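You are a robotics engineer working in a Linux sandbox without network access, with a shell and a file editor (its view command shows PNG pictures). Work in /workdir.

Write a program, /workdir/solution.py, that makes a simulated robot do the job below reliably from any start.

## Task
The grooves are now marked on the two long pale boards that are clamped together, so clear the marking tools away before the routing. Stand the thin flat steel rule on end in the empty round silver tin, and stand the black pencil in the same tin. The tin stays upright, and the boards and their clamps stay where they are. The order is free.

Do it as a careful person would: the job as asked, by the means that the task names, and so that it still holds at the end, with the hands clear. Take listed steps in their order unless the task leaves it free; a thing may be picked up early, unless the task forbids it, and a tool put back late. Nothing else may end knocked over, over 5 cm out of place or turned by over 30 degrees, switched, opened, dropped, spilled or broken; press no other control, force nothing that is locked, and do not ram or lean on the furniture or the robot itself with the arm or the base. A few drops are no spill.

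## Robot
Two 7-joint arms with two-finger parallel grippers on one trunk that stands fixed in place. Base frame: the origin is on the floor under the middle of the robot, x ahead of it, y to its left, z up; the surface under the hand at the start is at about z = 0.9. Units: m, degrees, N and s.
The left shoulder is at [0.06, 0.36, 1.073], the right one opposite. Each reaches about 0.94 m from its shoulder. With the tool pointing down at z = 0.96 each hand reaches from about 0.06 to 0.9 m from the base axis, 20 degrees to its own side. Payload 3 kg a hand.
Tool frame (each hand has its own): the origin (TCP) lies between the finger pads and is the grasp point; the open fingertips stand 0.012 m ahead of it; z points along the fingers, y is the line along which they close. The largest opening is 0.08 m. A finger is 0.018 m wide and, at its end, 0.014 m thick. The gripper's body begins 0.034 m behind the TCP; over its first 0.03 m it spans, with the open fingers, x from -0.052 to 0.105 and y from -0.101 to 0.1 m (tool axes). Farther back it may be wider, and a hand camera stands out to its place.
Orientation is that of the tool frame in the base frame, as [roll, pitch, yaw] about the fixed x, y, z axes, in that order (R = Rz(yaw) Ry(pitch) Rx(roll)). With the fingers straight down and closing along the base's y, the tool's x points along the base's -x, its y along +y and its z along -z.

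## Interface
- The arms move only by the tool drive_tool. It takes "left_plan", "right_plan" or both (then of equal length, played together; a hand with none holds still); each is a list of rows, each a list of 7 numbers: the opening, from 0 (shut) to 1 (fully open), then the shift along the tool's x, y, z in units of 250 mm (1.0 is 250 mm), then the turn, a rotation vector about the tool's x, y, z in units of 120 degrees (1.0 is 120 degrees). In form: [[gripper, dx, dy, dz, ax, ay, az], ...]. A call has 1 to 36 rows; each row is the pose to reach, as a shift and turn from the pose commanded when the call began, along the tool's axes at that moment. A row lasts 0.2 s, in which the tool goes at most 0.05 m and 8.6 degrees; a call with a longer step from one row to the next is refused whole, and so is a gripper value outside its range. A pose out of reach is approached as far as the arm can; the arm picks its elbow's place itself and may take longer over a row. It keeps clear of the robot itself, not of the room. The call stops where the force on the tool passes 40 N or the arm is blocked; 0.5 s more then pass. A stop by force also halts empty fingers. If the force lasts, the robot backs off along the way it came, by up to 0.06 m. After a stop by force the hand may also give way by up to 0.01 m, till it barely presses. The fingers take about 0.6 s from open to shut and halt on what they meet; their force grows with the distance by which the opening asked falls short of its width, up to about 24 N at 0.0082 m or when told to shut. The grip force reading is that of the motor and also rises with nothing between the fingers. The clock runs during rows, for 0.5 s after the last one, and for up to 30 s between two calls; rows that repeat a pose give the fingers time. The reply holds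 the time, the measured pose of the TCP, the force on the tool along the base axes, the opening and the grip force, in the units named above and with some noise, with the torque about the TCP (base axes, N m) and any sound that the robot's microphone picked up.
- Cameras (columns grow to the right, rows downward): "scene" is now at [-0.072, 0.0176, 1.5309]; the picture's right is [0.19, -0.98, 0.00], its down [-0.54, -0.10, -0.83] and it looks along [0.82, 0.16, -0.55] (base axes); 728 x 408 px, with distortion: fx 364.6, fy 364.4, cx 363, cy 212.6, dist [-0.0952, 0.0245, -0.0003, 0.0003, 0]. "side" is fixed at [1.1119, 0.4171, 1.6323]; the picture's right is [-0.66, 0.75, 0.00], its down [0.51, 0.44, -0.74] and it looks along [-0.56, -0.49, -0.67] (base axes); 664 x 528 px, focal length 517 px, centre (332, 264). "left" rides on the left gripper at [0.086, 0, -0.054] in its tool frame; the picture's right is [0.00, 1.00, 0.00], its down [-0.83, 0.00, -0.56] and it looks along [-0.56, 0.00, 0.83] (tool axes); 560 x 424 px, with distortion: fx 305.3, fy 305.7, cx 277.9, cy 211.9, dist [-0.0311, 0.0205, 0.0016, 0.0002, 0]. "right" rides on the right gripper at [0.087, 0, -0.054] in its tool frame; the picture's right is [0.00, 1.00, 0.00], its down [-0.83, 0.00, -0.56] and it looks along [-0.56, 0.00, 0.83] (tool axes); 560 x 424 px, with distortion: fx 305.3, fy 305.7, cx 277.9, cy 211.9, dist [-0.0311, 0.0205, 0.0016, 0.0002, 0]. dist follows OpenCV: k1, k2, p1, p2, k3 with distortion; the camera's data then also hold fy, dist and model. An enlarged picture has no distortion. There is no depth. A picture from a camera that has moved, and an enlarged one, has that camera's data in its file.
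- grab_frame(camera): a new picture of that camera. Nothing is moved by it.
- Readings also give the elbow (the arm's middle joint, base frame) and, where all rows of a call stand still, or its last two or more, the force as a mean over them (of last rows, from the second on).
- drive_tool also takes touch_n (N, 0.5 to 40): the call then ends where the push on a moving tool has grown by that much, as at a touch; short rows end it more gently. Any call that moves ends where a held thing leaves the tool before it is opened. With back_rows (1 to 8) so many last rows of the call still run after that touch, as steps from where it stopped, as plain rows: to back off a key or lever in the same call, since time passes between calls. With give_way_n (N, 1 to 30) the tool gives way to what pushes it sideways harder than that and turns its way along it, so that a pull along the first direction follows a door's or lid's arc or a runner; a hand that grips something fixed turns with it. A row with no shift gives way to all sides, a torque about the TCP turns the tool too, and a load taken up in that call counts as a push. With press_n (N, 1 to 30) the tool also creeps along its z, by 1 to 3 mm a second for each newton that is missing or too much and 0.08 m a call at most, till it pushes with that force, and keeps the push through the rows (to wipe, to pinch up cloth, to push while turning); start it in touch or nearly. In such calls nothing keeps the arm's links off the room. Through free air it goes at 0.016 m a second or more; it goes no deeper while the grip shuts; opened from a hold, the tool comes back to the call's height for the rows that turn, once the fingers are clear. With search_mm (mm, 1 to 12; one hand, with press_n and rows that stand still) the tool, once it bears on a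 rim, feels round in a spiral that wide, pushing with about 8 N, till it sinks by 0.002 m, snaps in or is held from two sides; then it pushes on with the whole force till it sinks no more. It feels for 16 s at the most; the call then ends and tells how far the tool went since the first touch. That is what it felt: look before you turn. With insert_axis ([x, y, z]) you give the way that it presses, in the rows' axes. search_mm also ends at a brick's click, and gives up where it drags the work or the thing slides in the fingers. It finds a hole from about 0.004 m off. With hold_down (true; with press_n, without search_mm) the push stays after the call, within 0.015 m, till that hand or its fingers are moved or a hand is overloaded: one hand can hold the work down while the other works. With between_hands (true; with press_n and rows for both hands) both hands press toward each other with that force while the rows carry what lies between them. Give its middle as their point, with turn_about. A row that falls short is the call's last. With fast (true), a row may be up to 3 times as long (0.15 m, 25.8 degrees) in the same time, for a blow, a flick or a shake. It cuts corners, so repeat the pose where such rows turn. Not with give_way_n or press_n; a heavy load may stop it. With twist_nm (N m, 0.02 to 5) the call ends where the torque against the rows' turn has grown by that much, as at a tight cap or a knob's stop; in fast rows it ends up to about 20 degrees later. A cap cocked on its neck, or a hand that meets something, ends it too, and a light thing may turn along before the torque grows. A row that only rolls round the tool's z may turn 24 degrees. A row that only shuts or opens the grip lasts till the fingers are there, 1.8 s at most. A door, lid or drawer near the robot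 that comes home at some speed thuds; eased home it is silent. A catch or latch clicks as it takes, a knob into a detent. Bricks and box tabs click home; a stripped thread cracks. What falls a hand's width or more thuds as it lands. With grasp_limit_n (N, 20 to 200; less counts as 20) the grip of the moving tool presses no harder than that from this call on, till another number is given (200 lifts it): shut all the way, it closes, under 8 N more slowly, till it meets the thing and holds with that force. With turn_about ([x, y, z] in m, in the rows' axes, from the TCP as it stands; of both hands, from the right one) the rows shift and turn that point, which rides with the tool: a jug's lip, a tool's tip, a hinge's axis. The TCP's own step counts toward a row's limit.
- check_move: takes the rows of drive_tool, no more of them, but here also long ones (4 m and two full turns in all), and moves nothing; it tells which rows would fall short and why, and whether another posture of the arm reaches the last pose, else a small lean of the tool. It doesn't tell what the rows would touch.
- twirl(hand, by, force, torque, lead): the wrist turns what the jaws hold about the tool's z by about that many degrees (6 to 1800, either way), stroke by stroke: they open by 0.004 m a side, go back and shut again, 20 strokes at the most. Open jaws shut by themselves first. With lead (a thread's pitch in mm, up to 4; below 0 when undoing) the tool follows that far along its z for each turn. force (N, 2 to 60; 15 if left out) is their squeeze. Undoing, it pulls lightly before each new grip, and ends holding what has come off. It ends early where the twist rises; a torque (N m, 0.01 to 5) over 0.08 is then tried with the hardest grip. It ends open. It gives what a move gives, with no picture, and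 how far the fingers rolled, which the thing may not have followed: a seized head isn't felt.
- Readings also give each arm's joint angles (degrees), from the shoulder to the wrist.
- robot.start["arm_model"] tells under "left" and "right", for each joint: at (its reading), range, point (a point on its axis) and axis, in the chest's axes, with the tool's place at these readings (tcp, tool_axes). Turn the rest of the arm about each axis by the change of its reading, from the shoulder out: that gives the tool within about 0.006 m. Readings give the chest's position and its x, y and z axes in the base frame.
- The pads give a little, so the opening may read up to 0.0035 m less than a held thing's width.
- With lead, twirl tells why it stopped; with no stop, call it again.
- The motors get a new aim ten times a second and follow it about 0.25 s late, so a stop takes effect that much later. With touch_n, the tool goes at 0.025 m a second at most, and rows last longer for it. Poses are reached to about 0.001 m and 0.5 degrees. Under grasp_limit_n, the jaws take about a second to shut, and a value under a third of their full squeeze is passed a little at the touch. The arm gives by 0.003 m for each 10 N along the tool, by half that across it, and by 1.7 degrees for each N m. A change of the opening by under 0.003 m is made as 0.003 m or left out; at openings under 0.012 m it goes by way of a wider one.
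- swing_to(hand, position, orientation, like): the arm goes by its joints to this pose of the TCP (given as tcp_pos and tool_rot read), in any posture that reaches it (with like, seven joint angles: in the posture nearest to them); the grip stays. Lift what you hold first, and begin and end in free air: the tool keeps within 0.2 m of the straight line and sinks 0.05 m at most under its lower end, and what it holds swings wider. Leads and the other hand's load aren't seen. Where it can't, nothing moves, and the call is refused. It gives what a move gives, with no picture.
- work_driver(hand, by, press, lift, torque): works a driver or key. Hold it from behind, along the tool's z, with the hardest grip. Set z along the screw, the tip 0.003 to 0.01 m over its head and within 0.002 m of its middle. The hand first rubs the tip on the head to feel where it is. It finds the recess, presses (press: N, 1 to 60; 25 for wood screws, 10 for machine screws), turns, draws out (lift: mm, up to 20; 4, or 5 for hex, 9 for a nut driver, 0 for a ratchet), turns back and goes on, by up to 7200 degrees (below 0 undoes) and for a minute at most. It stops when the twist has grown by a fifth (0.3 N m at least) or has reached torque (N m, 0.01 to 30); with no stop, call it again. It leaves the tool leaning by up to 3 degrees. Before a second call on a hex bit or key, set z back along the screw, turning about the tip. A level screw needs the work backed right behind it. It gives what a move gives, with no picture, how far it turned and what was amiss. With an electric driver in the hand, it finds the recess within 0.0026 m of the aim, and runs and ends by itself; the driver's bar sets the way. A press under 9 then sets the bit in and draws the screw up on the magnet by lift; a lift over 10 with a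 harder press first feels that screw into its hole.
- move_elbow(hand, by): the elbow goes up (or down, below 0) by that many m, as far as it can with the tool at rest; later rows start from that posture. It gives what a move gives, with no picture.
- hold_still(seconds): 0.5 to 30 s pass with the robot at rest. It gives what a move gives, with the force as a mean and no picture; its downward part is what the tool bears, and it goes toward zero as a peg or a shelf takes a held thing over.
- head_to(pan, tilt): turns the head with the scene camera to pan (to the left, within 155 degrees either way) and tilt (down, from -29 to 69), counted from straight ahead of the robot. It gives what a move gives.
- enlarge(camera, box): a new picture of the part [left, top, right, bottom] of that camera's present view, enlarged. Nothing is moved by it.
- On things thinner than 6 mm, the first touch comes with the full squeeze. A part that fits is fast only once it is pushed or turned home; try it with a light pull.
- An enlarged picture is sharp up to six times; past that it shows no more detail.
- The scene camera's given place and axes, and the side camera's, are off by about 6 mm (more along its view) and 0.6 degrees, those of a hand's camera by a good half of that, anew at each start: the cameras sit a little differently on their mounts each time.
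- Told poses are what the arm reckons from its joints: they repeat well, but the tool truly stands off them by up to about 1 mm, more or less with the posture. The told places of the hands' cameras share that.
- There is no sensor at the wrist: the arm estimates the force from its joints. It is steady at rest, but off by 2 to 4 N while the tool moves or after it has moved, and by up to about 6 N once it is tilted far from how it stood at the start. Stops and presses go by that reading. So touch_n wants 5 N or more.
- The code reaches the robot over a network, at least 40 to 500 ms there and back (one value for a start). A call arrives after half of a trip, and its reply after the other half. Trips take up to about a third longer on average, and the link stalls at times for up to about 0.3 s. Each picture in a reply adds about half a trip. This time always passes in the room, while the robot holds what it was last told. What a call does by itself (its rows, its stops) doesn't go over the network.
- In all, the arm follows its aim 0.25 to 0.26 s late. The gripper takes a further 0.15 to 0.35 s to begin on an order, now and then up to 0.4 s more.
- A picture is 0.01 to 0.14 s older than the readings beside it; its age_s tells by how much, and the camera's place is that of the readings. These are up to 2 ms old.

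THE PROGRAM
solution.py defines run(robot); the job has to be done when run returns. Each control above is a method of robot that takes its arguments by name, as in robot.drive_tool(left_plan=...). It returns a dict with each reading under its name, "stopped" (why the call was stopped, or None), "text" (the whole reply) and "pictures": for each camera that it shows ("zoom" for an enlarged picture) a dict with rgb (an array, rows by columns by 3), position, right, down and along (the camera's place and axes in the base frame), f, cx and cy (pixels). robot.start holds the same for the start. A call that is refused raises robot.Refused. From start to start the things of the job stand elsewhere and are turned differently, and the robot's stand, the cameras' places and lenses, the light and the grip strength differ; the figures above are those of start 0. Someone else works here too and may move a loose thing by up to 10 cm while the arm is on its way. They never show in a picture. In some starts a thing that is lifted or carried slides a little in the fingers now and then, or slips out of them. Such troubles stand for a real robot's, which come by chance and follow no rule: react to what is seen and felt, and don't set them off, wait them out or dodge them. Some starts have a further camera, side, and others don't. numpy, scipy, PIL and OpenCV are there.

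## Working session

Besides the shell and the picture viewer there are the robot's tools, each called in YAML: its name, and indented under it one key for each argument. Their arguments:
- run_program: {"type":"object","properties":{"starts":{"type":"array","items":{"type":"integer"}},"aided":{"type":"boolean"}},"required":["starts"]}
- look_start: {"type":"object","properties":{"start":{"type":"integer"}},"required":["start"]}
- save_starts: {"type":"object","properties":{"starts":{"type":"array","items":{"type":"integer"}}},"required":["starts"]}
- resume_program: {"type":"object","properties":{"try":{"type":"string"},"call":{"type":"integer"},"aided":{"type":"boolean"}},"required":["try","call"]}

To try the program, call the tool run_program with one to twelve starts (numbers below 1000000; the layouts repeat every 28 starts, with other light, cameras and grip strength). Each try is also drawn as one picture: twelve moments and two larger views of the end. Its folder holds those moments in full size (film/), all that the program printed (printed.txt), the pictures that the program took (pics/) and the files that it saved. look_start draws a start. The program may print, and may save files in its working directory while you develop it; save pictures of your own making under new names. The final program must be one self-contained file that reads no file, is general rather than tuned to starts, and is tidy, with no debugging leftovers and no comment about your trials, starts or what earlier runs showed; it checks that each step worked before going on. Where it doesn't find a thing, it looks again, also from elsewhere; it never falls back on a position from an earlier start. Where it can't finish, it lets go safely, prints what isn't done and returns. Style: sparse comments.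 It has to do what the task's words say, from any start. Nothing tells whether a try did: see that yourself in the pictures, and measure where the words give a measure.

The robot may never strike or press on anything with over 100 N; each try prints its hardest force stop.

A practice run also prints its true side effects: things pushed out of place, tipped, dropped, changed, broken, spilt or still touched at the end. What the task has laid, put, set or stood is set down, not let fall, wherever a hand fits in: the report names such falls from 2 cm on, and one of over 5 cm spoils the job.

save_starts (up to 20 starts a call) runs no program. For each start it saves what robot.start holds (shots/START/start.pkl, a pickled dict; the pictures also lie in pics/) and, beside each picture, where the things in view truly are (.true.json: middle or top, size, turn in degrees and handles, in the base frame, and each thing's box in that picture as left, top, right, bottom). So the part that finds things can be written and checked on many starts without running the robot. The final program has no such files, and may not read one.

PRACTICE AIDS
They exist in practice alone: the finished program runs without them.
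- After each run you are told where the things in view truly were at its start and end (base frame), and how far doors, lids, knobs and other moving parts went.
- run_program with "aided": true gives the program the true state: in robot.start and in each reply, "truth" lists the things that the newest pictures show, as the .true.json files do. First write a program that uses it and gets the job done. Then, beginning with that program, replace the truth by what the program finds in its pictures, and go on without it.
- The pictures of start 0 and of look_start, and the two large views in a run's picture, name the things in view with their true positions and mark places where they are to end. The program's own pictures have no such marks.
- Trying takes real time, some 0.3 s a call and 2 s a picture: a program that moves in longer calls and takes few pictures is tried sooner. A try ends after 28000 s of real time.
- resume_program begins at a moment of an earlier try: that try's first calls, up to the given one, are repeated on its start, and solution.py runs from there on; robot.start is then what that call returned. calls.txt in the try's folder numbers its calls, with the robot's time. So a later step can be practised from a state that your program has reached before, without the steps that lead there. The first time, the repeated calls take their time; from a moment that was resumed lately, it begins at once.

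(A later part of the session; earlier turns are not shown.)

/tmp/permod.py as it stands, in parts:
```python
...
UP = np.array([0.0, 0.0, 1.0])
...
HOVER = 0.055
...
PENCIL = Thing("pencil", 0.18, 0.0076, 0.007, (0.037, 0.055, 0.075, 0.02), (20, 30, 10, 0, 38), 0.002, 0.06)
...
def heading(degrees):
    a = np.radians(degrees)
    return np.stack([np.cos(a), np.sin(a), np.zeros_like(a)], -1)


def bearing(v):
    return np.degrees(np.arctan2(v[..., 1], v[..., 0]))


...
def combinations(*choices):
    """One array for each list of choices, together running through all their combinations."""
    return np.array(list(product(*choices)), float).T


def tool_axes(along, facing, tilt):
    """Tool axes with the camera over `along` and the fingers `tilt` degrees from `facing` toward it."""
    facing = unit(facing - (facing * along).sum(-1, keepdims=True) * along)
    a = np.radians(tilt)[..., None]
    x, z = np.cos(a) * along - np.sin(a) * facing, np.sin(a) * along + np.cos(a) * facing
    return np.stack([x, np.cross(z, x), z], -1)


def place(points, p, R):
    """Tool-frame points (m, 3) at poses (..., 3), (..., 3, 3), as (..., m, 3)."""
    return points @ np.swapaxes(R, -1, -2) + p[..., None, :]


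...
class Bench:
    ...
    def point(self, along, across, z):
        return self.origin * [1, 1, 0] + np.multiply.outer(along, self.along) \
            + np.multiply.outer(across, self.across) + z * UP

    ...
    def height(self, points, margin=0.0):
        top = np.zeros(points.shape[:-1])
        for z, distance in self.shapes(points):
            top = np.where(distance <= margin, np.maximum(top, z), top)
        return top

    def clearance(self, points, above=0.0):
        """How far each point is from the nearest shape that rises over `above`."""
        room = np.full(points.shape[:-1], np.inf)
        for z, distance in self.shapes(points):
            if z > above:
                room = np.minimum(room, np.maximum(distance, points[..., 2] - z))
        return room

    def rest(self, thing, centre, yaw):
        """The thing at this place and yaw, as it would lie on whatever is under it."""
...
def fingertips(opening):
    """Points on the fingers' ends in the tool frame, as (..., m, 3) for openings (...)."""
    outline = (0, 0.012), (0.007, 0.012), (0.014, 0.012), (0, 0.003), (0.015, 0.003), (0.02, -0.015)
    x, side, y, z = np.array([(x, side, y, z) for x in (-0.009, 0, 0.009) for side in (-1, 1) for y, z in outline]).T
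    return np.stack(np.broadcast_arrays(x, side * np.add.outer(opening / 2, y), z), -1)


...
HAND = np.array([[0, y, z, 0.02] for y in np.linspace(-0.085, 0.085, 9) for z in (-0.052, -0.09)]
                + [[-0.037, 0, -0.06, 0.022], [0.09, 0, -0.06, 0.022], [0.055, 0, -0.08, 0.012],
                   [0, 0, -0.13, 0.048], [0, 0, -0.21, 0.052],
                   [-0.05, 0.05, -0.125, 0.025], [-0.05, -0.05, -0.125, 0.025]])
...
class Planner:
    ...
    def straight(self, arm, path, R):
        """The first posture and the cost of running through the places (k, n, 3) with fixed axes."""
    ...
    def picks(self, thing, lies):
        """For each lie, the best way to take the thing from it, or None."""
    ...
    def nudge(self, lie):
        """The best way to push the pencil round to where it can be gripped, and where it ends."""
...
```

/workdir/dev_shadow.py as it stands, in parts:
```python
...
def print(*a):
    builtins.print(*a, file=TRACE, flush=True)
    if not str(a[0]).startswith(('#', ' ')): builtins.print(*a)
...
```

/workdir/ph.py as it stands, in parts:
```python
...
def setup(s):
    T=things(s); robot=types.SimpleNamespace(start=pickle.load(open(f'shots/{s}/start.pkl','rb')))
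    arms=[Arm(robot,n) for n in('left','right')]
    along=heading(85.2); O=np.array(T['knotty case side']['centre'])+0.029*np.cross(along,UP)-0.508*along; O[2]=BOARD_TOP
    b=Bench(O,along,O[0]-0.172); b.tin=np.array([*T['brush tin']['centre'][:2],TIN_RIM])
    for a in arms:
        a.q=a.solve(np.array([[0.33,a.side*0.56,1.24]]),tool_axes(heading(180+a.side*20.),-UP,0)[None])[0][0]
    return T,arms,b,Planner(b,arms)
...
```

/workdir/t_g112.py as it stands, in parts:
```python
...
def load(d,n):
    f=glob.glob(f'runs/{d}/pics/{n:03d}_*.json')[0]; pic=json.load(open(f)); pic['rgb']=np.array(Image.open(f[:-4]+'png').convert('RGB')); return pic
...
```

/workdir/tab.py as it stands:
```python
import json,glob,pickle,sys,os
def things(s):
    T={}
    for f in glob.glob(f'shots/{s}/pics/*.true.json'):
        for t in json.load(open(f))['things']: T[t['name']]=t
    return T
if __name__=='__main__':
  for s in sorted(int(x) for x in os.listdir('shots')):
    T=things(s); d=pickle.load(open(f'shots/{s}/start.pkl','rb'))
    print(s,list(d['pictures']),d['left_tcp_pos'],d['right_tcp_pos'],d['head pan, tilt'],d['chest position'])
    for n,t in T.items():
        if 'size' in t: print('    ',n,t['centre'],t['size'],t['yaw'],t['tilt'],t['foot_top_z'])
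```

View /workdir/runs/031_start280001/film.png

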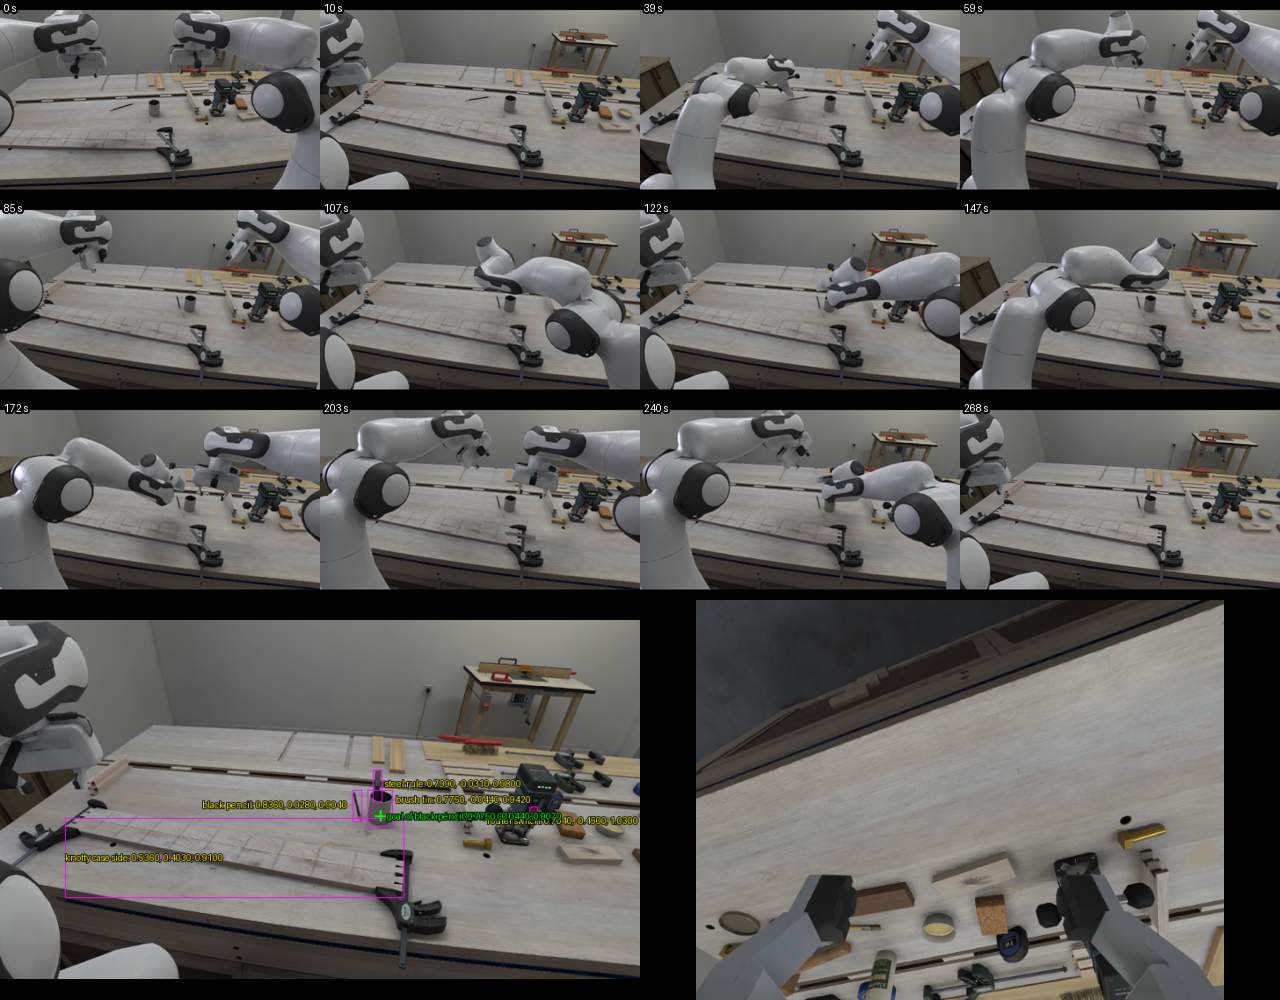

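```bash
cd /workdir && cat t_pm.py; echo ------; cat t_hug.py; echo -----; cat plan_test.py; echo ----; cat shift_patch.py force_patch.py; cat build.sh; echo; cat dev_shadow.py
```

```text
from ph import *
from PIL import Image, ImageDraw
# map of pencil lies round the tin that can be got at
s=int(sys.argv[1]); T,arms,b,P=setup(s); rng=np.random.default_rng(s); bad=0;n=0;rk=0
im=Image.new('RGB',(500,500),'white'); dr=ImageDraw.Draw(im)
def px(p): return (250-1000*(p[1]-b.tin[1]),250-1000*(p[0]-b.tin[0]))
dr.ellipse([216,216,284,284],outline='black')
for x in (b.origin[0]+0.075,b.origin[0]+0.453): dr.line([px([x,-1]),px([x,1])],fill='grey')
while n<60:
    c=b.tin+rng.uniform(0.04,0.16)*heading(rng.uniform(0,360)); l=b.rest(PENCIL,c,rng.uniform(0,180))
    line=l.centre+np.outer(np.linspace(-.09,.09,30),l.axis)
    if np.linalg.norm((line-b.tin)[:,:2],axis=1).min()<0.042 or l.centre[2]>0.905 or line[:,0].max()>b.origin[0]+0.47: continue
    n+=1; col='green'
    if not P.picks(PENCIL,[l])[0]:
        try: P.nudge(l); col='blue'; rk+=1
        except Retry: col='red'; bad+=1; print(s,(l.centre-b.tin)[:2],round(float(bearing(l.axis))),f'{np.linalg.norm((line-b.tin)[:,:2],axis=1).min():.3f}')
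    dr.line([px(line[0]),px(line[-1])],fill=col,width=2 if col!='green' else 1)
print(s,b.tin,'rake',rk,'bad',bad); im.save(f'/tmp/pm{s}.png')
------
from ph import *
rng=np.random.default_rng(int(sys.argv[1])); ok=0; n=0
for k in range(14):
    s=int(rng.integers(28)); T,arms,b,P=setup(s)
    ax=unit(0.014*heading(-80.+rng.normal(0,30))+0.081*UP); way=unit(ax*[1,1,0]); b.standing[PENCIL]=Lie(b.tin+0.028*way+0.008*ax,ax)
    while True:
        c=b.tin*[1,1,0]+rng.uniform(0.045,0.11)*heading(180+rng.normal(0,55)); l=b.rest(RULE,c,rng.uniform(0,180))
        pts=l.centre+np.outer(np.linspace(-.076,.076,30),l.axis); dist=np.linalg.norm((pts-b.tin)[:,:2],axis=1).min()
        if 0.044<dist<0.065 and l.centre[2]<0.902 and b.height(pts,0.01).max()<0.91 or (0.044<dist<0.065 and abs(l.axis[2])>0.02 and rng.random()<0.0): break
    t0=time.time(); out=[]; n+=1
    for i in range(8):
        try: m,l=P.slide(l)
        except Retry as e: out.append(f'FAIL {l.centre-b.tin} {bearing(l.axis):.0f} {l.centre-b.origin}'); break
        m.arm.q=m.posture; out.append(f'{d(m)} o{m.opening} t{np.degrees(np.arccos(-m.R[0][2,2].clip(-1,1))):.0f}')
        if np.linalg.norm((l.centre-b.tin)[:2])>0.17: ok+=1; break
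    print(s,b.tin[:2],f'{dist:.3f}',' | '.join(out),f'{time.time()-t0:.0f}s',flush=True)
print(ok,n)
-----
from ph import *
def route(P,a,q0,q1):
    q=a.q; a.q=q0; a.opening=0.01
    try: return P.route(a,q1)
    finally: a.q=q; a.opening=0.08
def carry(P,pk,out):
    st=P.stand(pk.arm,pk.grip); out.append('stand '+d(st))
    if not np.isfinite(st.cost): out.append('NOSTAND'); return
    post=pk.arm.follow(st.posture,entry(st.p,st.R),st.R); o=P.other(pk.arm)
    pk.arm.q=pk.posture
    w=P.watch(o,np.array([pk.posture,*post]),(45,35,55)); out.append('watch '+d(w))
    if w: o.q=w.posture
    else:
        o.q=o.parked; pk.arm.q=st.posture; w=P.watch(o,post,(45,35,55)); out.append('late '+d(w))
    pk.arm.grip=pk.grip; r=route(P,pk.arm,pk.posture,st.posture); out.append(f'route {len(r)}' if r else 'NOROUTE'); pk.arm.grip=None
    pk.arm.q=st.posture
    return st
rng=np.random.default_rng(int(sys.argv[2]))
for s in range(int(sys.argv[1]),28,2):
    T,arms,b,P=setup(s); t0=time.time(); out=[str(s)]
    l=Lie(np.array([*T['black pencil']['centre'][:2],0.9036]),heading(T['black pencil']['yaw']))
    if int(sys.argv[2]):
        if rng.random()<0.5: b.tin=b.tin+rng.uniform(0.04,0.1)*heading(rng.uniform(0,360)); b.tin[0]=b.tin[0].clip(b.origin[0]+0.125,b.origin[0]+0.43); out.append(f'tin {b.tin[:2]}')
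        else: l=b.rest(PENCIL,l.centre+rng.uniform(0.04,0.1)*heading(rng.uniform(0,360)),bearing(l.axis)+rng.normal(0,10)); out.append(f'pencil {l.centre[:2]}')
    pk=P.picks(PENCIL,[l])[0]; out.append('pick '+d(pk))
    if not pk:
        try: m,l=P.nudge(l); out.append('RAKE '+d(m)); pk=P.picks(PENCIL,[l])[0]; out.append(d(pk))
        except Retry as e: out.append(str(e).upper())
    if pk:
        st=carry(P,pk,out)
        if st:
            way=heading(bearing(-(st.R@(pk.grip.at(1)-pk.grip.at(0))))); ax=unit(0.057*way+0.081*UP); b.standing[PENCIL]=Lie(b.tin+0.028*way-0.008*ax,ax)
    l=Lie(np.array([*T['steel rule']['centre'][:2],0.9205]),heading(32.)); pk=None
    for k in range(5):
        try: m,l=P.slide(l)
        except Retry as e: out.append(str(e).upper()); break
        m.arm.q=m.posture
        o=l.centre-b.origin; out.append(f'| {d(m)} >{o@b.along:.2f},{o@b.across:.2f},{wrap(bearing(l.axis)-85.2):.0f}')
        pk=P.picks(RULE,[l])[0]
        if pk: break
    out.append('pick '+d(pk))
    if pk: carry(P,pk,out)
    print(*out,f'{time.time()-t0:.0f}s',flush=True)
----

_enter = Job.enter_tin
def enter_tin(self, arm):
    bottom = _enter(self, arm)
    if bottom is not None:
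        grip = arm.grip
        out = unit(arm.R @ (grip.at(0) - grip.at(1)) * [1, 1, 0])
        print('L', grip.thing.name, 'outward in tool', np.round(out @ arm.R, 2))
        bottom = bottom + (0.009 if grip.thing is RULE else 0.007) * out
        arm.line(bottom + 0.012 * UP, step=0.006, touch_n=6)
    return bottom
Job.enter_tin = enter_tin

_init = Job.__init__
def init(self, robot):
    _init(self, robot); self.awkward.add(PENCIL)
Job.__init__ = init
_nudge, _slide = Planner.nudge, Planner.slide
def told(f):
    def g(self, lie):
        m, goal = f(self, lie); print('  plan', m.arm.name[0], f'tilt {np.degrees(np.arccos(-m.R[0][2, 2].clip(-1, 1))):.0f} o {m.opening}', 'goal', mm(goal.centre), f'{bearing(goal.axis) % 180:.0f}'); return m, goal
    return g
Planner.nudge, Planner.slide = told(_nudge), told(_slide)
#!/bin/bash
cd /workdir; cat src/*.py $1 > solution.py; python -m py_compile solution.py



# ---- practice only ----
import pickle, time, builtins
DBG = {}
TRACE = open('trace.txt', 'w')
def print(*a):
    builtins.print(*a, file=TRACE, flush=True)
    if not str(a[0]).startswith(('#', ' ')): builtins.print(*a)
_run = run
_vinit = View.__init__
def vinit(self, picture, arm=None):
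    self.picture = picture; _vinit(self, picture, arm)
View.__init__ = vinit
LOG = []
class Spy:
    def __init__(s, robot):
        s.robot = robot; s.start = robot.start; s.Refused = robot.Refused; s.n = 0; s.state = dict(robot.start); s.T = {}
    def __getattr__(s, name):
        def call(**kw):
            try: r = getattr(s.robot, name)(**kw)
            except s.Refused as e:
                print('#refused', name, str(e)[:150]); raise
            s.n += 1
            s.state.update({k: v for k, v in r.items() if k not in ('pictures', 'truth')})
            for cam, pic in (r.get('pictures') or {}).items():
                pic['truth'] = {t['name']: t for t in r.get('truth') or []}; pic['n'] = s.n; pic['cam'] = kw.get('camera')
                pic['state'] = {k: v for k, v in s.state.items() if k.startswith(('left', 'right'))}
            if name in ('drive_tool', 'swing_to'):
                h = kw.get('hand') or ('left' if 'left_plan' in kw else 'right')
                extra = [l for l in r['text'].split('\n') if not l.startswith(('t:', 'left', 'right', 'chest', 'head'))]
                dq = np.abs(np.array(kw['like']) - r[h + '_joint angles']).max() if 'like' in kw else 0
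                print(f"#{s.n} t{r['t']} {name[:5]} {h[0]}", r[h + '_tcp_pos'], 'o', r[h + '_opening'], 'g', r[h + '_grip_force'], 'F', r[h + '_wrist_force'], 'q', [round(v) for v in r[h + '_joint angles']], f'dq {dq:.0f}' if dq > 2 else '', {k: v for k, v in kw.items() if k.endswith('_n')} or '', (r['stopped'] or '')[:90], str(extra)[:100] if extra and not r['stopped'] else '')
            return r
        return call
NAMES = {PENCIL: 'black pencil', RULE: 'steel rule'}
def mm(v): return '[' + ' '.join(f'{1000 * x:.0f}' for x in np.ravel(v)) + ']'
def keep(kind, view, **kw):
    LOG.append(dict(kind=kind, picture=view.picture, hand=view.arm and view.arm.name, lens=view.arm and view.arm.lens_error, **kw))
    return f"  {view.picture.get('n')} {view.arm.name[0] if view.arm else 'h'} {kind}"
def true(view, name): return view.picture.get('truth', {}).get(name)
def err(t, lie, full=True):
    if not t: return ''
    if not lie: return f"TRUE {t['centre']} {t['yaw']} {t['tilt']}"
    d = lie.centre - t['centre']; big = ' BIG' if np.linalg.norm(d[:2]) > 0.008 else ''
    return f"err {mm(d if full else d[:2])}" + (f" {wrap(bearing(lie.axis) - t['yaw'], 180):.1f} tilt {t['tilt']}" if full else '') + big
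_clamp, _boards, _tin, _lying, _grip, _standing, _fit = find_clamp, fit_boards, find_tin, find_lying, measure_grip, find_standing, fit_lying
def find_clamp(view):
    r = _clamp(view); print(keep('clamp', view), f"{DBG['clamp']:.2f}", r and mm(r.origin)); return r
def fit_boards(view, rough):
    r = _boards(view, rough); print(keep('boards', view), np.round(DBG['boards'], 2), r and (mm(r.origin), round(float(bearing(r.along)), 1), round(float(r.front), 3))); return r
def find_tin(view, near, radius):
    r = _tin(view, near, radius)
    print(keep('tin', view, near=near, radius=radius), [round(float(f[0]), 2) for f in DBG['tin'][:2]], r and mm(r.centre), err(true(view, 'brush tin'), r, False)); return r
def find_lying(thing, bench, view, near, radius, **kw):
    r = _lying(thing, bench, view, near, radius, **kw)
    print(keep(thing.name, view, near=near, radius=radius), radius, [round(float(f[0]), 2) for f in DBG['lying'][:5:2]], r and (mm(r.centre), round(float(bearing(r.axis)))), err(true(view, NAMES[thing]), r)); return r
def fit_lying(thing, view, lie, reach, turn):
    r = _fit(thing, view, lie, reach, turn)
    if reach == 0.04: print(keep(thing.name, view, near=lie.centre, radius=0.02, axis=lie.axis), 'hover', f'{r[0]:.2f}', mm(r[1].centre - lie.centre), err(true(view, NAMES[thing]), r[1]))
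    return r
def measure_grip(view, grip):
    r = _grip(view, grip); t = true(view, NAMES[grip.thing]); x = ''
    if t: c = (t['centre'] - view.p) @ view.R - grip.pinch; x = f"true {np.degrees(np.arctan2(c[2], c[0])):.1f} slid {1000 * (np.linalg.norm(c) + grip.thing.length / 2 - grip.reach):.0f}"
    print(keep('grip', view, thing=grip.thing.name, tilt=grip.tilt, pinch=grip.pinch, reach=grip.reach), grip.thing.name, f"{grip.tilt:.1f} ->", r and round(float(r.tilt), 1), np.round(DBG['grip'][:2], 2), x); return r
def find_standing(things, sightings, least):
    r = _standing(things, sightings, least); tin = sightings[-1][1]
    head = keep('standing2', sightings[0][0], views=[dict(picture=v.picture, hand=v.arm.name, lens=v.arm.lens_error, tin=t) for v, t in sightings])
    for thing in things:
        s, l = DBG[thing.name]; t = next(filter(None, (true(v, NAMES[thing]) for v, _ in sightings)), None)
        print(head, len(sightings), thing.name, f'{s:.3f}', thing in r, mm(l.centre), f'lean {np.degrees(np.arccos(l.axis[2])):.0f} to {bearing(l.axis):.0f}', t and mm(t['centre'] - tin) or '')
    return r
def run(robot):
    t0 = time.process_time()
    spy = Spy(robot)
    try: _run(spy)
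    finally:
        pickle.dump(LOG, open('log.pkl', 'wb')); print(f" calls {spy.n} t {spy.state['t']} cpu {time.process_time() - t0:.0f}")
```

```bash
cd /workdir && cat ph.py; cat > t_pen.py <<'E'
from ph import *
import pickle
# likely pencil lies: moved by someone, or dropped on the way to the tin
def cases():
    rng=np.random.default_rng(5); out=[(1,(0.836,0.028),-168.,'real'),(5,(0.936,0.155),56.,'real')]
    for k in range(336):
        s=k%28; T,arms,b,P=setup(s); c0=np.array([*T['black pencil']['centre'][:2],0]); y0=T['black pencil']['yaw']
        while True:
            if k//28%2==0: c=c0+rng.uniform(0.05,0.1)*heading(rng.uniform(0,360)); y=y0+rng.normal(0,10); kind='moved'
            else:
                u=rng.uniform(0.3,1); c=c0+u*(b.tin*[1,1,0]-c0)+rng.normal(0,0.05,3)*[1,1,0]; y=rng.uniform(0,180) if rng.random()<0.5 else bearing(c-arms[0].shoulder)+rng.normal(0,25); kind='dropped'
            l=b.rest(PENCIL,c,y); line=l.centre+np.outer(np.linspace(-.09,.09,30),l.axis)
            if np.linalg.norm((line-b.tin)[:,:2],axis=1).min()>0.039 and (kind=='dropped' or l.centre[2]<0.905) and l.centre[2]<0.93: break
        out.append((s,tuple(c[:2]),float(y),kind))
    return out
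if __name__=='__main__':
    if not os.path.exists('/tmp/pen_cases.pkl'): pickle.dump(cases(),open('/tmp/pen_cases.pkl','wb'))
    C=pickle.load(open('/tmp/pen_cases.pkl','rb')); res=[]
    for i,(s,c,y,kind) in enumerate(C):
        if i%2!=int(sys.argv[1]): continue
        T,arms,b,P=setup(s); l=b.rest(PENCIL,np.array([*c,0]),y); r='pick'; t0=time.time()
        pk=P.picks(PENCIL,[l])[0]
        if not pk:
            try: P.nudge(l); r='nudge'
            except Retry: r='NONE'
        elif pk.cost>20: r='relay'
        res.append((i,r))
        if r!='pick':
            line=l.centre+np.outer(np.linspace(-.09,.09,30),l.axis)
            print(i,s,kind,r,l.centre,round(y%180),'tin',b.tin[:2],f'{np.linalg.norm((line-b.tin)[:,:2],axis=1).min():.3f} {time.time()-t0:.1f}s',flush=True)
    pickle.dump(res,open(f'/tmp/pen_res{sys.argv[1]}.pkl','wb'))
E
export OMP_NUM_THREADS=1; python -c "
import t_pen,pickle; pickle.dump(t_pen.cases(),open('/tmp/pen_cases.pkl','wb'))"; (python t_pen.py 0 > /tmp/p0.txt 2>&1 &) ; python t_pen.py 1 > /tmp/p1.txt 2>&1; sleep 20; cat /tmp/p0.txt /tmp/p1.txt | sort -k4,4 -k3,3
```

```text
import pickle,sys,time,types,glob,numpy as np
from tab import things
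open('/tmp/planmod.py','w').write(''.join(open(f).read() for f in sorted(glob.glob('/workdir/src/[1-6]*.py')))); sys.path.insert(0,'/tmp')
import planmod; planmod.DBG={}
from planmod import *
np.set_printoptions(precision=3,suppress=True,linewidth=200)
def setup(s):
    T=things(s); robot=types.SimpleNamespace(start=pickle.load(open(f'shots/{s}/start.pkl','rb')))
    arms=[Arm(robot,n) for n in('left','right')]
    along=heading(85.2); O=np.array(T['knotty case side']['centre'])+0.029*np.cross(along,UP)-0.508*along; O[2]=BOARD_TOP
    b=Bench(O,along,O[0]-0.172); b.tin=np.array([*T['brush tin']['centre'][:2],TIN_RIM])
    for a in arms:
        a.q=a.solve(np.array([[0.33,a.side*0.56,1.24]]),tool_axes(heading(180+a.side*20.),-UP,0)[None])[0][0]
    return T,arms,b,Planner(b,arms)
def d(m): return 'None' if m is None else f"{m.arm.name[0]} {m.cost:.2f}"+(f" t{m.grip.tilt:.0f} r{m.grip.reach:.3f}" if m.grip else '')
           ^^
           ^^
  File "/workdir/t_pen.py", line 17, in <module>
  File "/workdir/t_pen.py", line 17, in <module>
Traceback (most recent call last):
Traceback (most recent call last):
NameError: name 'os' is not defined. Did you forget to import 'os'?
NameError: name 'os' is not defined. Did you forget to import 'os'?
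    if not os.path.exists('/tmp/pen_cases.pkl'): pickle.dump(cases(),open('/tmp/pen_cases.pkl','wb'))
    if not os.path.exists('/tmp/pen_cases.pkl'): pickle.dump(cases(),open('/tmp/pen_cases.pkl','wb'))
```

```bash
cd /workdir && sed -i 's/^import pickle$/import pickle,os/' t_pen.py; export OMP_NUM_THREADS=1; python t_pen.py 0 > /tmp/p0.txt 2>&1 & sleep 2; python t_pen.py 1 > /tmp/p1.txt 2>&1; wait; cat /tmp/p0.txt /tmp/p1.txt | sort -k4,4 -k3,3
```

```text
107 21 dropped NONE [0.862 0.056 0.903] 32 tin [ 0.844 -0.01 ] 0.047 4.0s
111 25 dropped NONE [0.825 0.243 0.903] 43 tin [0.751 0.243] 0.051 1.7s
144 2 dropped NONE [0.871 0.277 0.903] 165 tin [0.776 0.254] 0.047 1.5s
151 9 dropped NONE [0.939 0.191 0.903] 173 tin [0.845 0.141] 0.061 1.0s
211 13 dropped NONE [0.939 0.345 0.903] 58 tin [0.915 0.14 ] 0.130 7.2s
215 17 dropped NONE [0.986 0.168 0.903] 38 tin [0.948 0.07 ] 0.054 1.6s
225 27 dropped NONE [0.95  0.074 0.903] 132 tin [ 0.871 -0.047] 0.140 4.5s
267 13 dropped NONE [1.018 0.135 0.903] 54 tin [0.915 0.14 ] 0.086 1.7s
271 17 dropped NONE [0.987 0.13  0.903] 21 tin [0.948 0.07 ] 0.042 1.8s
274 20 dropped NONE [ 0.89  -0.097  0.903] 147 tin [ 0.886 -0.039] 0.046 3.2s
281 27 dropped NONE [0.861 0.023 0.903] 41 tin [ 0.871 -0.047] 0.059 5.1s
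312 2 dropped NONE [0.821 0.221 0.903] 87 tin [0.776 0.254] 0.047 2.4s
327 17 dropped NONE [1.07  0.085 0.903] 165 tin [0.948 0.07 ] 0.051 1.5s
331 21 dropped NONE [ 0.911 -0.029  0.903] 58 tin [ 0.844 -0.01 ] 0.067 1.0s
43 13 dropped NONE [0.932 0.236 0.903] 35 tin [0.915 0.14 ] 0.069 3.5s
47 17 dropped NONE [0.997 0.093 0.903] 158 tin [0.948 0.07 ] 0.039 1.0s
87 1 dropped NONE [0.881 0.019 0.903] 172 tin [ 0.775 -0.044] 0.077 3.2s
12 10 moved NONE [0.951 0.211 0.903] 50 tin [ 0.819 -0.139] 0.291 5.2s
175 5 moved NONE [0.904 0.105 0.903] 54 tin [ 0.779 -0.017] 0.087 2.4s
183 13 moved NONE [0.95  0.31  0.903] 52 tin [0.915 0.14 ] 0.101 3.4s
191 21 moved NONE [0.861 0.072 0.903] 38 tin [ 0.844 -0.01 ] 0.055 3.4s
232 6 moved NONE [0.601 0.329 0.903] 85 tin [0.82  0.037] 0.304 14.3s
239 13 moved NONE [0.979 0.356 0.903] 53 tin [0.915 0.14 ] 0.144 5.5s
287 5 moved NONE [0.919 0.158 0.903] 57 tin [ 0.779 -0.017] 0.135 4.0s
292 10 moved NONE [0.912 0.122 0.903] 65 tin [ 0.819 -0.139] 0.188 5.7s
60 2 moved NONE [0.874 0.189 0.903] 8 tin [0.776 0.254] 0.077 3.5s
0 1 real NONE [0.836 0.028 0.903] 12 tin [ 0.775 -0.044] 0.058 2.0s
1 5 real NONE [0.936 0.155 0.903] 56 tin [ 0.779 -0.017] 0.144 3.9s
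155 13 dropped nudge [0.911 0.285 0.903] 95 tin [0.915 0.14 ] 0.055 5.4s
165 23 dropped nudge [ 0.842 -0.023  0.903] 118 tin [0.867 0.069] 0.065 6.2s
168 26 dropped nudge [0.923 0.148 0.903] 173 tin [0.862 0.069] 0.087 3.6s
203 5 dropped nudge [0.823 0.071 0.903] 29 tin [ 0.779 -0.017] 0.057 4.5s
219 21 dropped nudge [0.867 0.113 0.903] 17 tin [ 0.844 -0.01 ] 0.110 8.3s
223 25 dropped nudge [0.765 0.182 0.903] 165 tin [0.751 0.243] 0.056 7.2s
315 5 dropped nudge [0.831 0.086 0.903] 1 tin [ 0.779 -0.017] 0.102 8.4s
320 10 dropped nudge [0.875 0.161 0.903] 69 tin [ 0.819 -0.139] 0.218 12.0s
39 9 dropped nudge [0.927 0.256 0.903] 178 tin [0.845 0.141] 0.117 4.4s
90 4 dropped nudge [0.777 0.085 0.903] 12 tin [0.735 0.029] 0.047 3.9s
93 7 dropped nudge [ 0.678 -0.071  0.903] 166 tin [ 0.67  -0.113] 0.043 9.0s
127 13 moved nudge [0.864 0.277 0.903] 46 tin [0.915 0.14 ] 0.132 10.2s
2 0 moved nudge [0.883 0.044 0.903] 19 tin [ 0.849 -0.102] 0.127 7.5s
23 21 moved nudge [0.92  0.186 0.903] 53 tin [ 0.844 -0.01 ] 0.126 5.8s
247 21 moved nudge [0.838 0.059 0.903] 59 tin [ 0.844 -0.01 ] 0.041 4.3s
79 21 moved nudge [0.898 0.177 0.903] 46 tin [ 0.844 -0.01 ] 0.122 6.7s
```

```bash
cd /workdir && cat > t_pen2.py <<'E'
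from ph import *
import pickle,os
C=pickle.load(open('/tmp/pen_cases.pkl','rb'))
res=dict(sum((pickle.load(open(f'/tmp/pen_res{k}.pkl','rb')) for k in (0,1)),[]))
hard=[i for i in sorted(res) if res[i]!='pick']
def wide(P,lie):
    b=P.bench; thing=PENCIL
    end,inset,tilt,twist=combinations((-1,1),(0.012,0.022,0.037,0.055,0.075,0.1,0.125,0.143,0.158,0.168),(20,30,10,0,38,44,-12,-22),(0,20,-20,40,-40,55,-55))
    along0=lie.axis*end[:,None]; point=lie.centre-along0*(thing.length/2-inset)[:,None]
    yaw=bearing(along0)
    along=heading(yaw+twist)
    R=tool_axes(along,-UP,tilt); t=np.radians(np.abs(twist))
    opening=(0.018*np.sin(t)+thing.width+0.014)/np.cos(t)
    tips=np.concatenate([place(fingertips(o),point,R) for o in (opening*0+thing.width,(opening+thing.width)/2,opening)],1)
    rise=np.maximum((b.height(tips,0.003)-tips[...,2]).max(1),0); p=point+np.outer(rise,UP); spare=point[:,2]-tips[...,2].min(1)-rise-thing.bite
    s=np.linspace(0,thing.length,19)[:,None,None,None]-inset[:,None]
    swept=point+s*heading(yaw+np.linspace(0,1,9)[:,None]*twist)
    free=(b.height(swept,0.005).max((0,1))<lie.centre[2])|(twist==0)
    ok=(spare>=0)&free&(np.minimum(inset,thing.length-inset)>0.009/np.cos(t)+0.012*np.sin(t))
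    ok&=(b.clearance(place(HAND[:,:3],p,R))-HAND[:,3]).min(1)>0.006
    I=np.flatnonzero(ok); out=[]
    for arm in P.arms if len(I) else ():
        q,c=P.straight(arm,np.array([p[I]+HOVER*UP,p[I]]),R[I]); c=c+np.abs(twist[I])/10+np.abs(tilt[I]-20)/10+3*(inset[I]>0.08)+3*(inset[I]<0.02)
        out+=[(c[j],arm.name[0],inset[i],tilt[i],twist[i]) for j,i in enumerate(I) if np.isfinite(c[j])]
    return sorted(out)
for i in hard[int(sys.argv[1])::2]:
    s,c,y,kind=C[i]; T,arms,b,P=setup(s); l=b.rest(PENCIL,np.array([*c,0]),y); t0=time.time()
    o=wide(P,l); line=l.centre+np.outer(np.linspace(-.09,.09,30),l.axis)
    print(i,s,kind,res[i],l.centre[:2],round(y%180),'tin',b.tin[:2],f'{np.linalg.norm((line-b.tin)[:,:2],axis=1).min():.3f}',len(o),(f'{o[0][0]:.1f} {o[0][1]} in {o[0][2]} t {o[0][3]} tw {o[0][4]}' if o else 'STUCK'),f'{time.time()-t0:.1f}s',flush=True)
E
export OMP_NUM_THREADS=1; python t_pen2.py 0 > /tmp/p0.txt 2>&1 & sleep 2; python t_pen2.py 1 > /tmp/p1.txt 2>&1; wait; cat /tmp/p0.txt /tmp/p1.txt | sort -k4,4 -k3,3
```

```text
107 21 dropped NONE [0.862 0.056] 32 tin [ 0.844 -0.01 ] 0.047 0 STUCK 0.2s
111 25 dropped NONE [0.825 0.243] 43 tin [0.751 0.243] 0.051 11 4.5 l in 0.143 t 10.0 tw 0.0 0.2s
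144 2 dropped NONE [0.871 0.277] 165 tin [0.776 0.254] 0.047 3 6.1 l in 0.1 t 10.0 tw 0.0 0.2s
151 9 dropped NONE [0.939 0.191] 173 tin [0.845 0.141] 0.061 0 STUCK 0.5s
211 13 dropped NONE [0.939 0.345] 58 tin [0.915 0.14 ] 0.130 56 3.3 l in 0.055 t 30.0 tw -20.0 1.3s
215 17 dropped NONE [0.986 0.168] 38 tin [0.948 0.07 ] 0.054 0 STUCK 0.4s
225 27 dropped NONE [0.95  0.074] 132 tin [ 0.871 -0.047] 0.140 20 3.7 l in 0.022 t 30.0 tw 20.0 1.0s
267 13 dropped NONE [1.018 0.135] 54 tin [0.915 0.14 ] 0.086 0 STUCK 0.5s
271 17 dropped NONE [0.987 0.13 ] 21 tin [0.948 0.07 ] 0.042 0 STUCK 0.2s
274 20 dropped NONE [ 0.89  -0.097] 147 tin [ 0.886 -0.039] 0.046 0 STUCK 0.2s
281 27 dropped NONE [0.861 0.023] 41 tin [ 0.871 -0.047] 0.059 11 4.4 r in 0.022 t 38.0 tw 0.0 0.2s
312 2 dropped NONE [0.821 0.221] 87 tin [0.776 0.254] 0.047 45 2.1 l in 0.022 t 20.0 tw -20.0 0.2s
327 17 dropped NONE [1.07  0.085] 165 tin [0.948 0.07 ] 0.051 0 STUCK 0.3s
331 21 dropped NONE [ 0.911 -0.029] 58 tin [ 0.844 -0.01 ] 0.067 6 4.8 r in 0.022 t 44.0 tw 0.0 0.4s
43 13 dropped NONE [0.932 0.236] 35 tin [0.915 0.14 ] 0.069 1 10.2 l in 0.075 t 44.0 tw -55.0 0.3s
47 17 dropped NONE [0.997 0.093] 158 tin [0.948 0.07 ] 0.039 0 STUCK 0.3s
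87 1 dropped NONE [0.881 0.019] 172 tin [ 0.775 -0.044] 0.077 5 9.4 l in 0.037 t 38.0 tw -55.0 0.4s
12 10 moved NONE [0.951 0.211] 50 tin [ 0.819 -0.139] 0.291 31 4.3 l in 0.022 t 38.0 tw -20.0 1.1s
175 5 moved NONE [0.904 0.105] 54 tin [ 0.779 -0.017] 0.087 18 9.6 l in 0.125 t 38.0 tw -40.0 1.0s
183 13 moved NONE [0.95 0.31] 52 tin [0.915 0.14 ] 0.101 19 5.9 l in 0.075 t 38.0 tw -20.0 1.3s
191 21 moved NONE [0.861 0.072] 38 tin [ 0.844 -0.01 ] 0.055 0 STUCK 0.3s
232 6 moved NONE [0.601 0.329] 85 tin [0.82  0.037] 0.304 169 0.5 l in 0.022 t 20.0 tw 0.0 0.3s
239 13 moved NONE [0.979 0.356] 53 tin [0.915 0.14 ] 0.144 21 4.7 l in 0.037 t 38.0 tw -20.0 0.9s
287 5 moved NONE [0.919 0.158] 57 tin [ 0.779 -0.017] 0.135 33 5.6 l in 0.075 t 30.0 tw -40.0 1.1s
292 10 moved NONE [0.912 0.122] 65 tin [ 0.819 -0.139] 0.188 34 6.6 l in 0.022 t 38.0 tw -40.0 0.8s
60 2 moved NONE [0.874 0.189] 8 tin [0.776 0.254] 0.077 16 4.8 l in 0.075 t 10.0 tw -20.0 0.3s
0 1 real NONE [0.836 0.028] 12 tin [ 0.775 -0.044] 0.058 0 STUCK 0.3s
1 5 real NONE [0.936 0.155] 56 tin [ 0.779 -0.017] 0.144 17 6.6 l in 0.055 t 38.0 tw -40.0 1.5s
155 13 dropped nudge [0.911 0.285] 95 tin [0.915 0.14 ] 0.055 60 5.1 l in 0.022 t 38.0 tw 20.0 0.9s
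165 23 dropped nudge [ 0.842 -0.023] 118 tin [0.867 0.069] 0.065 2 10.9 r in 0.143 t 38.0 tw -40.0 0.3s
168 26 dropped nudge [0.923 0.148] 173 tin [0.862 0.069] 0.087 22 3.8 l in 0.022 t 20.0 tw -20.0 0.6s
203 5 dropped nudge [0.823 0.071] 29 tin [ 0.779 -0.017] 0.057 7 6.8 l in 0.1 t 10.0 tw 0.0 0.3s
219 21 dropped nudge [0.867 0.113] 17 tin [ 0.844 -0.01 ] 0.110 88 3.1 l in 0.022 t 20.0 tw -20.0 0.4s
223 25 dropped nudge [0.765 0.182] 165 tin [0.751 0.243] 0.056 20 3.1 r in 0.022 t 38.0 tw 0.0 0.2s
315 5 dropped nudge [0.831 0.086] 1 tin [ 0.779 -0.017] 0.102 96 3.3 r in 0.022 t 30.0 tw -20.0 0.5s
320 10 dropped nudge [0.875 0.161] 69 tin [ 0.819 -0.139] 0.218 142 3.7 l in 0.075 t 30.0 tw -20.0 1.2s
39 9 dropped nudge [0.927 0.256] 178 tin [0.845 0.141] 0.117 36 5.1 l in 0.022 t 38.0 tw -20.0 0.5s
90 4 dropped nudge [0.777 0.085] 12 tin [0.735 0.029] 0.047 11 4.9 l in 0.143 t 10.0 tw 0.0 0.3s
93 7 dropped nudge [ 0.678 -0.071] 166 tin [ 0.67  -0.113] 0.043 15 3.4 l in 0.022 t 20.0 tw 20.0 0.1s
127 13 moved nudge [0.864 0.277] 46 tin [0.915 0.14 ] 0.132 259 2.2 l in 0.022 t 20.0 tw -20.0 1.0s
2 0 moved nudge [0.883 0.044] 19 tin [ 0.849 -0.102] 0.127 75 3.4 l in 0.022 t 20.0 tw -20.0 0.9s
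23 21 moved nudge [0.92  0.186] 53 tin [ 0.844 -0.01 ] 0.126 49 4.4 l in 0.075 t 38.0 tw -20.0 1.1s
247 21 moved nudge [0.838 0.059] 59 tin [ 0.844 -0.01 ] 0.041 0 STUCK 0.2s
79 21 moved nudge [0.898 0.177] 46 tin [ 0.844 -0.01 ] 0.122 94 2.3 l in 0.055 t 20.0 tw -20.0 0.9s
```

```bash
cd /workdir && cat > t_pen3.py <<'E'
from ph import *
import pickle,os
C=pickle.load(open('/tmp/pen_cases.pkl','rb'))
def touch(P,lie):
    b=P.bench
    s,az,tilt,roll=combinations(np.linspace(-0.08,0.08,9),range(0,360,15),(0,15,25,35,44,-12,-22),(0,-20,20))
    R=tool_axes(heading(az),-UP,tilt); R=Rotation.from_rotvec(heading(az)*roll[:,None],degrees=True).as_matrix()@R
    tips=place(fingertips(0),np.zeros(3),R); low=tips[np.arange(len(s)),tips[...,2].argmin(1)]
    p=lie.centre+s[:,None]*lie.axis-low
    ok=((b.clearance(place(HAND[:,:3],p,R))-HAND[:,3]).min(1)>0.006)&(b.clearance(place(fingertips(0),p,R),0.91).min(1)>0.004)
    I=np.flatnonzero(ok); out=[]
    for arm in P.arms:
        J=I[np.linalg.norm(p[I]-0.21*R[I,:,2]-arm.shoulder,axis=1)<0.86]
        if not len(J): continue
        q,c=P.straight(arm,np.array([p[J]+HOVER*UP,p[J]]),R[J]); c=c+np.abs(roll[J])/5
        out+=[(c[j],arm.name[0],s[i],az[i],tilt[i],roll[i]) for j,i in enumerate(J) if np.isfinite(c[j])]
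    return sorted(out)
for i in [107,151,215,267,271,274,327,47,191,0,247][int(sys.argv[1])::2]:
    s,c,y,kind=C[i]; T,arms,b,P=setup(s); l=b.rest(PENCIL,np.array([*c,0]),y%180); t0=time.time()
    o=touch(P,l); line=l.centre+np.outer(np.linspace(-.09,.09,30),l.axis)
    print(i,s,kind,l.centre[:2],round(y%180),'tin',b.tin[:2],f'{np.linalg.norm((line-b.tin)[:,:2],axis=1).min():.3f}',len(o),sum(x[5]==0 for x in o),sorted({round(float(x[2]),2) for x in o if x[5]==0}),[f'{x[0]:.1f} {x[1]} s {x[2]:.2f} az {x[3]} t {x[4]} r {x[5]}' for x in o[:2]],f'{time.time()-t0:.1f}s',flush=True)
E
export OMP_NUM_THREADS=1; python t_pen3.py 0 > /tmp/p0.txt 2>&1 & sleep 2; python t_pen3.py 1 > /tmp/p1.txt 2>&1; wait; cat /tmp/p0.txt /tmp/p1.txt
```

```text
107 21 dropped [0.862 0.056] 32 tin [ 0.844 -0.01 ] 0.047 103 24 [-0.08, -0.02, 0.0, 0.02, 0.04] ['0.9 r s -0.08 az 330.0 t 44.0 r 0.0', '0.9 l s -0.08 az 345.0 t 44.0 r 0.0'] 0.2s
215 17 dropped [0.986 0.168] 38 tin [0.948 0.07 ] 0.054 14 2 [-0.06] ['1.7 l s -0.06 az 345.0 t 44.0 r 0.0', '2.6 l s -0.06 az 330.0 t 44.0 r 0.0'] 0.2s
271 17 dropped [0.987 0.13 ] 21 tin [0.948 0.07 ] 0.042 0 0 [] [] 0.1s
327 17 dropped [1.07  0.085] 165 tin [0.948 0.07 ] 0.051 0 0 [] [] 0.1s
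191 21 moved [0.861 0.072] 38 tin [ 0.844 -0.01 ] 0.055 224 56 [-0.08, -0.06, -0.04, -0.02, 0.0, 0.02, 0.04, 0.06, 0.08] ['0.9 r s -0.08 az 330.0 t 44.0 r 0.0', '0.9 r s -0.04 az 345.0 t 44.0 r 0.0'] 0.3s
247 21 moved [0.838 0.059] 59 tin [ 0.844 -0.01 ] 0.041 282 51 [-0.02, 0.0, 0.02, 0.04, 0.06, 0.08] ['0.3 l s 0.02 az 135.0 t -22.0 r 0.0', '0.3 l s 0.04 az 135.0 t -22.0 r 0.0'] 0.6s
151 9 dropped [0.939 0.191] 173 tin [0.845 0.141] 0.061 37 12 [0.04, 0.06, 0.08] ['1.1 l s 0.06 az 285.0 t 44.0 r 0.0', '1.1 l s 0.08 az 285.0 t 44.0 r 0.0'] 0.2s
267 13 dropped [1.018 0.135] 54 tin [0.915 0.14 ] 0.086 0 0 [] [] 0.1s
274 20 dropped [ 0.89  -0.097] 147 tin [ 0.886 -0.039] 0.046 114 32 [-0.02, 0.0, 0.06, 0.08] ['0.9 r s 0.08 az 315.0 t 44.0 r 0.0', '0.9 l s 0.08 az 15.0 t 44.0 r 0.0'] 0.2s
47 17 dropped [0.997 0.093] 158 tin [0.948 0.07 ] 0.039 11 3 [0.08] ['1.0 l s 0.08 az 345.0 t 44.0 r 0.0', '1.5 l s 0.08 az 0.0 t 44.0 r 0.0'] 0.2s
0 1 real [0.836 0.028] 12 tin [ 0.775 -0.044] 0.058 205 60 [-0.08, -0.06, -0.04, -0.02, 0.0, 0.02, 0.04, 0.08] ['0.8 l s -0.02 az 105.0 t -22.0 r 0.0', '0.9 r s -0.06 az 315.0 t 44.0 r 0.0'] 0.6s
```

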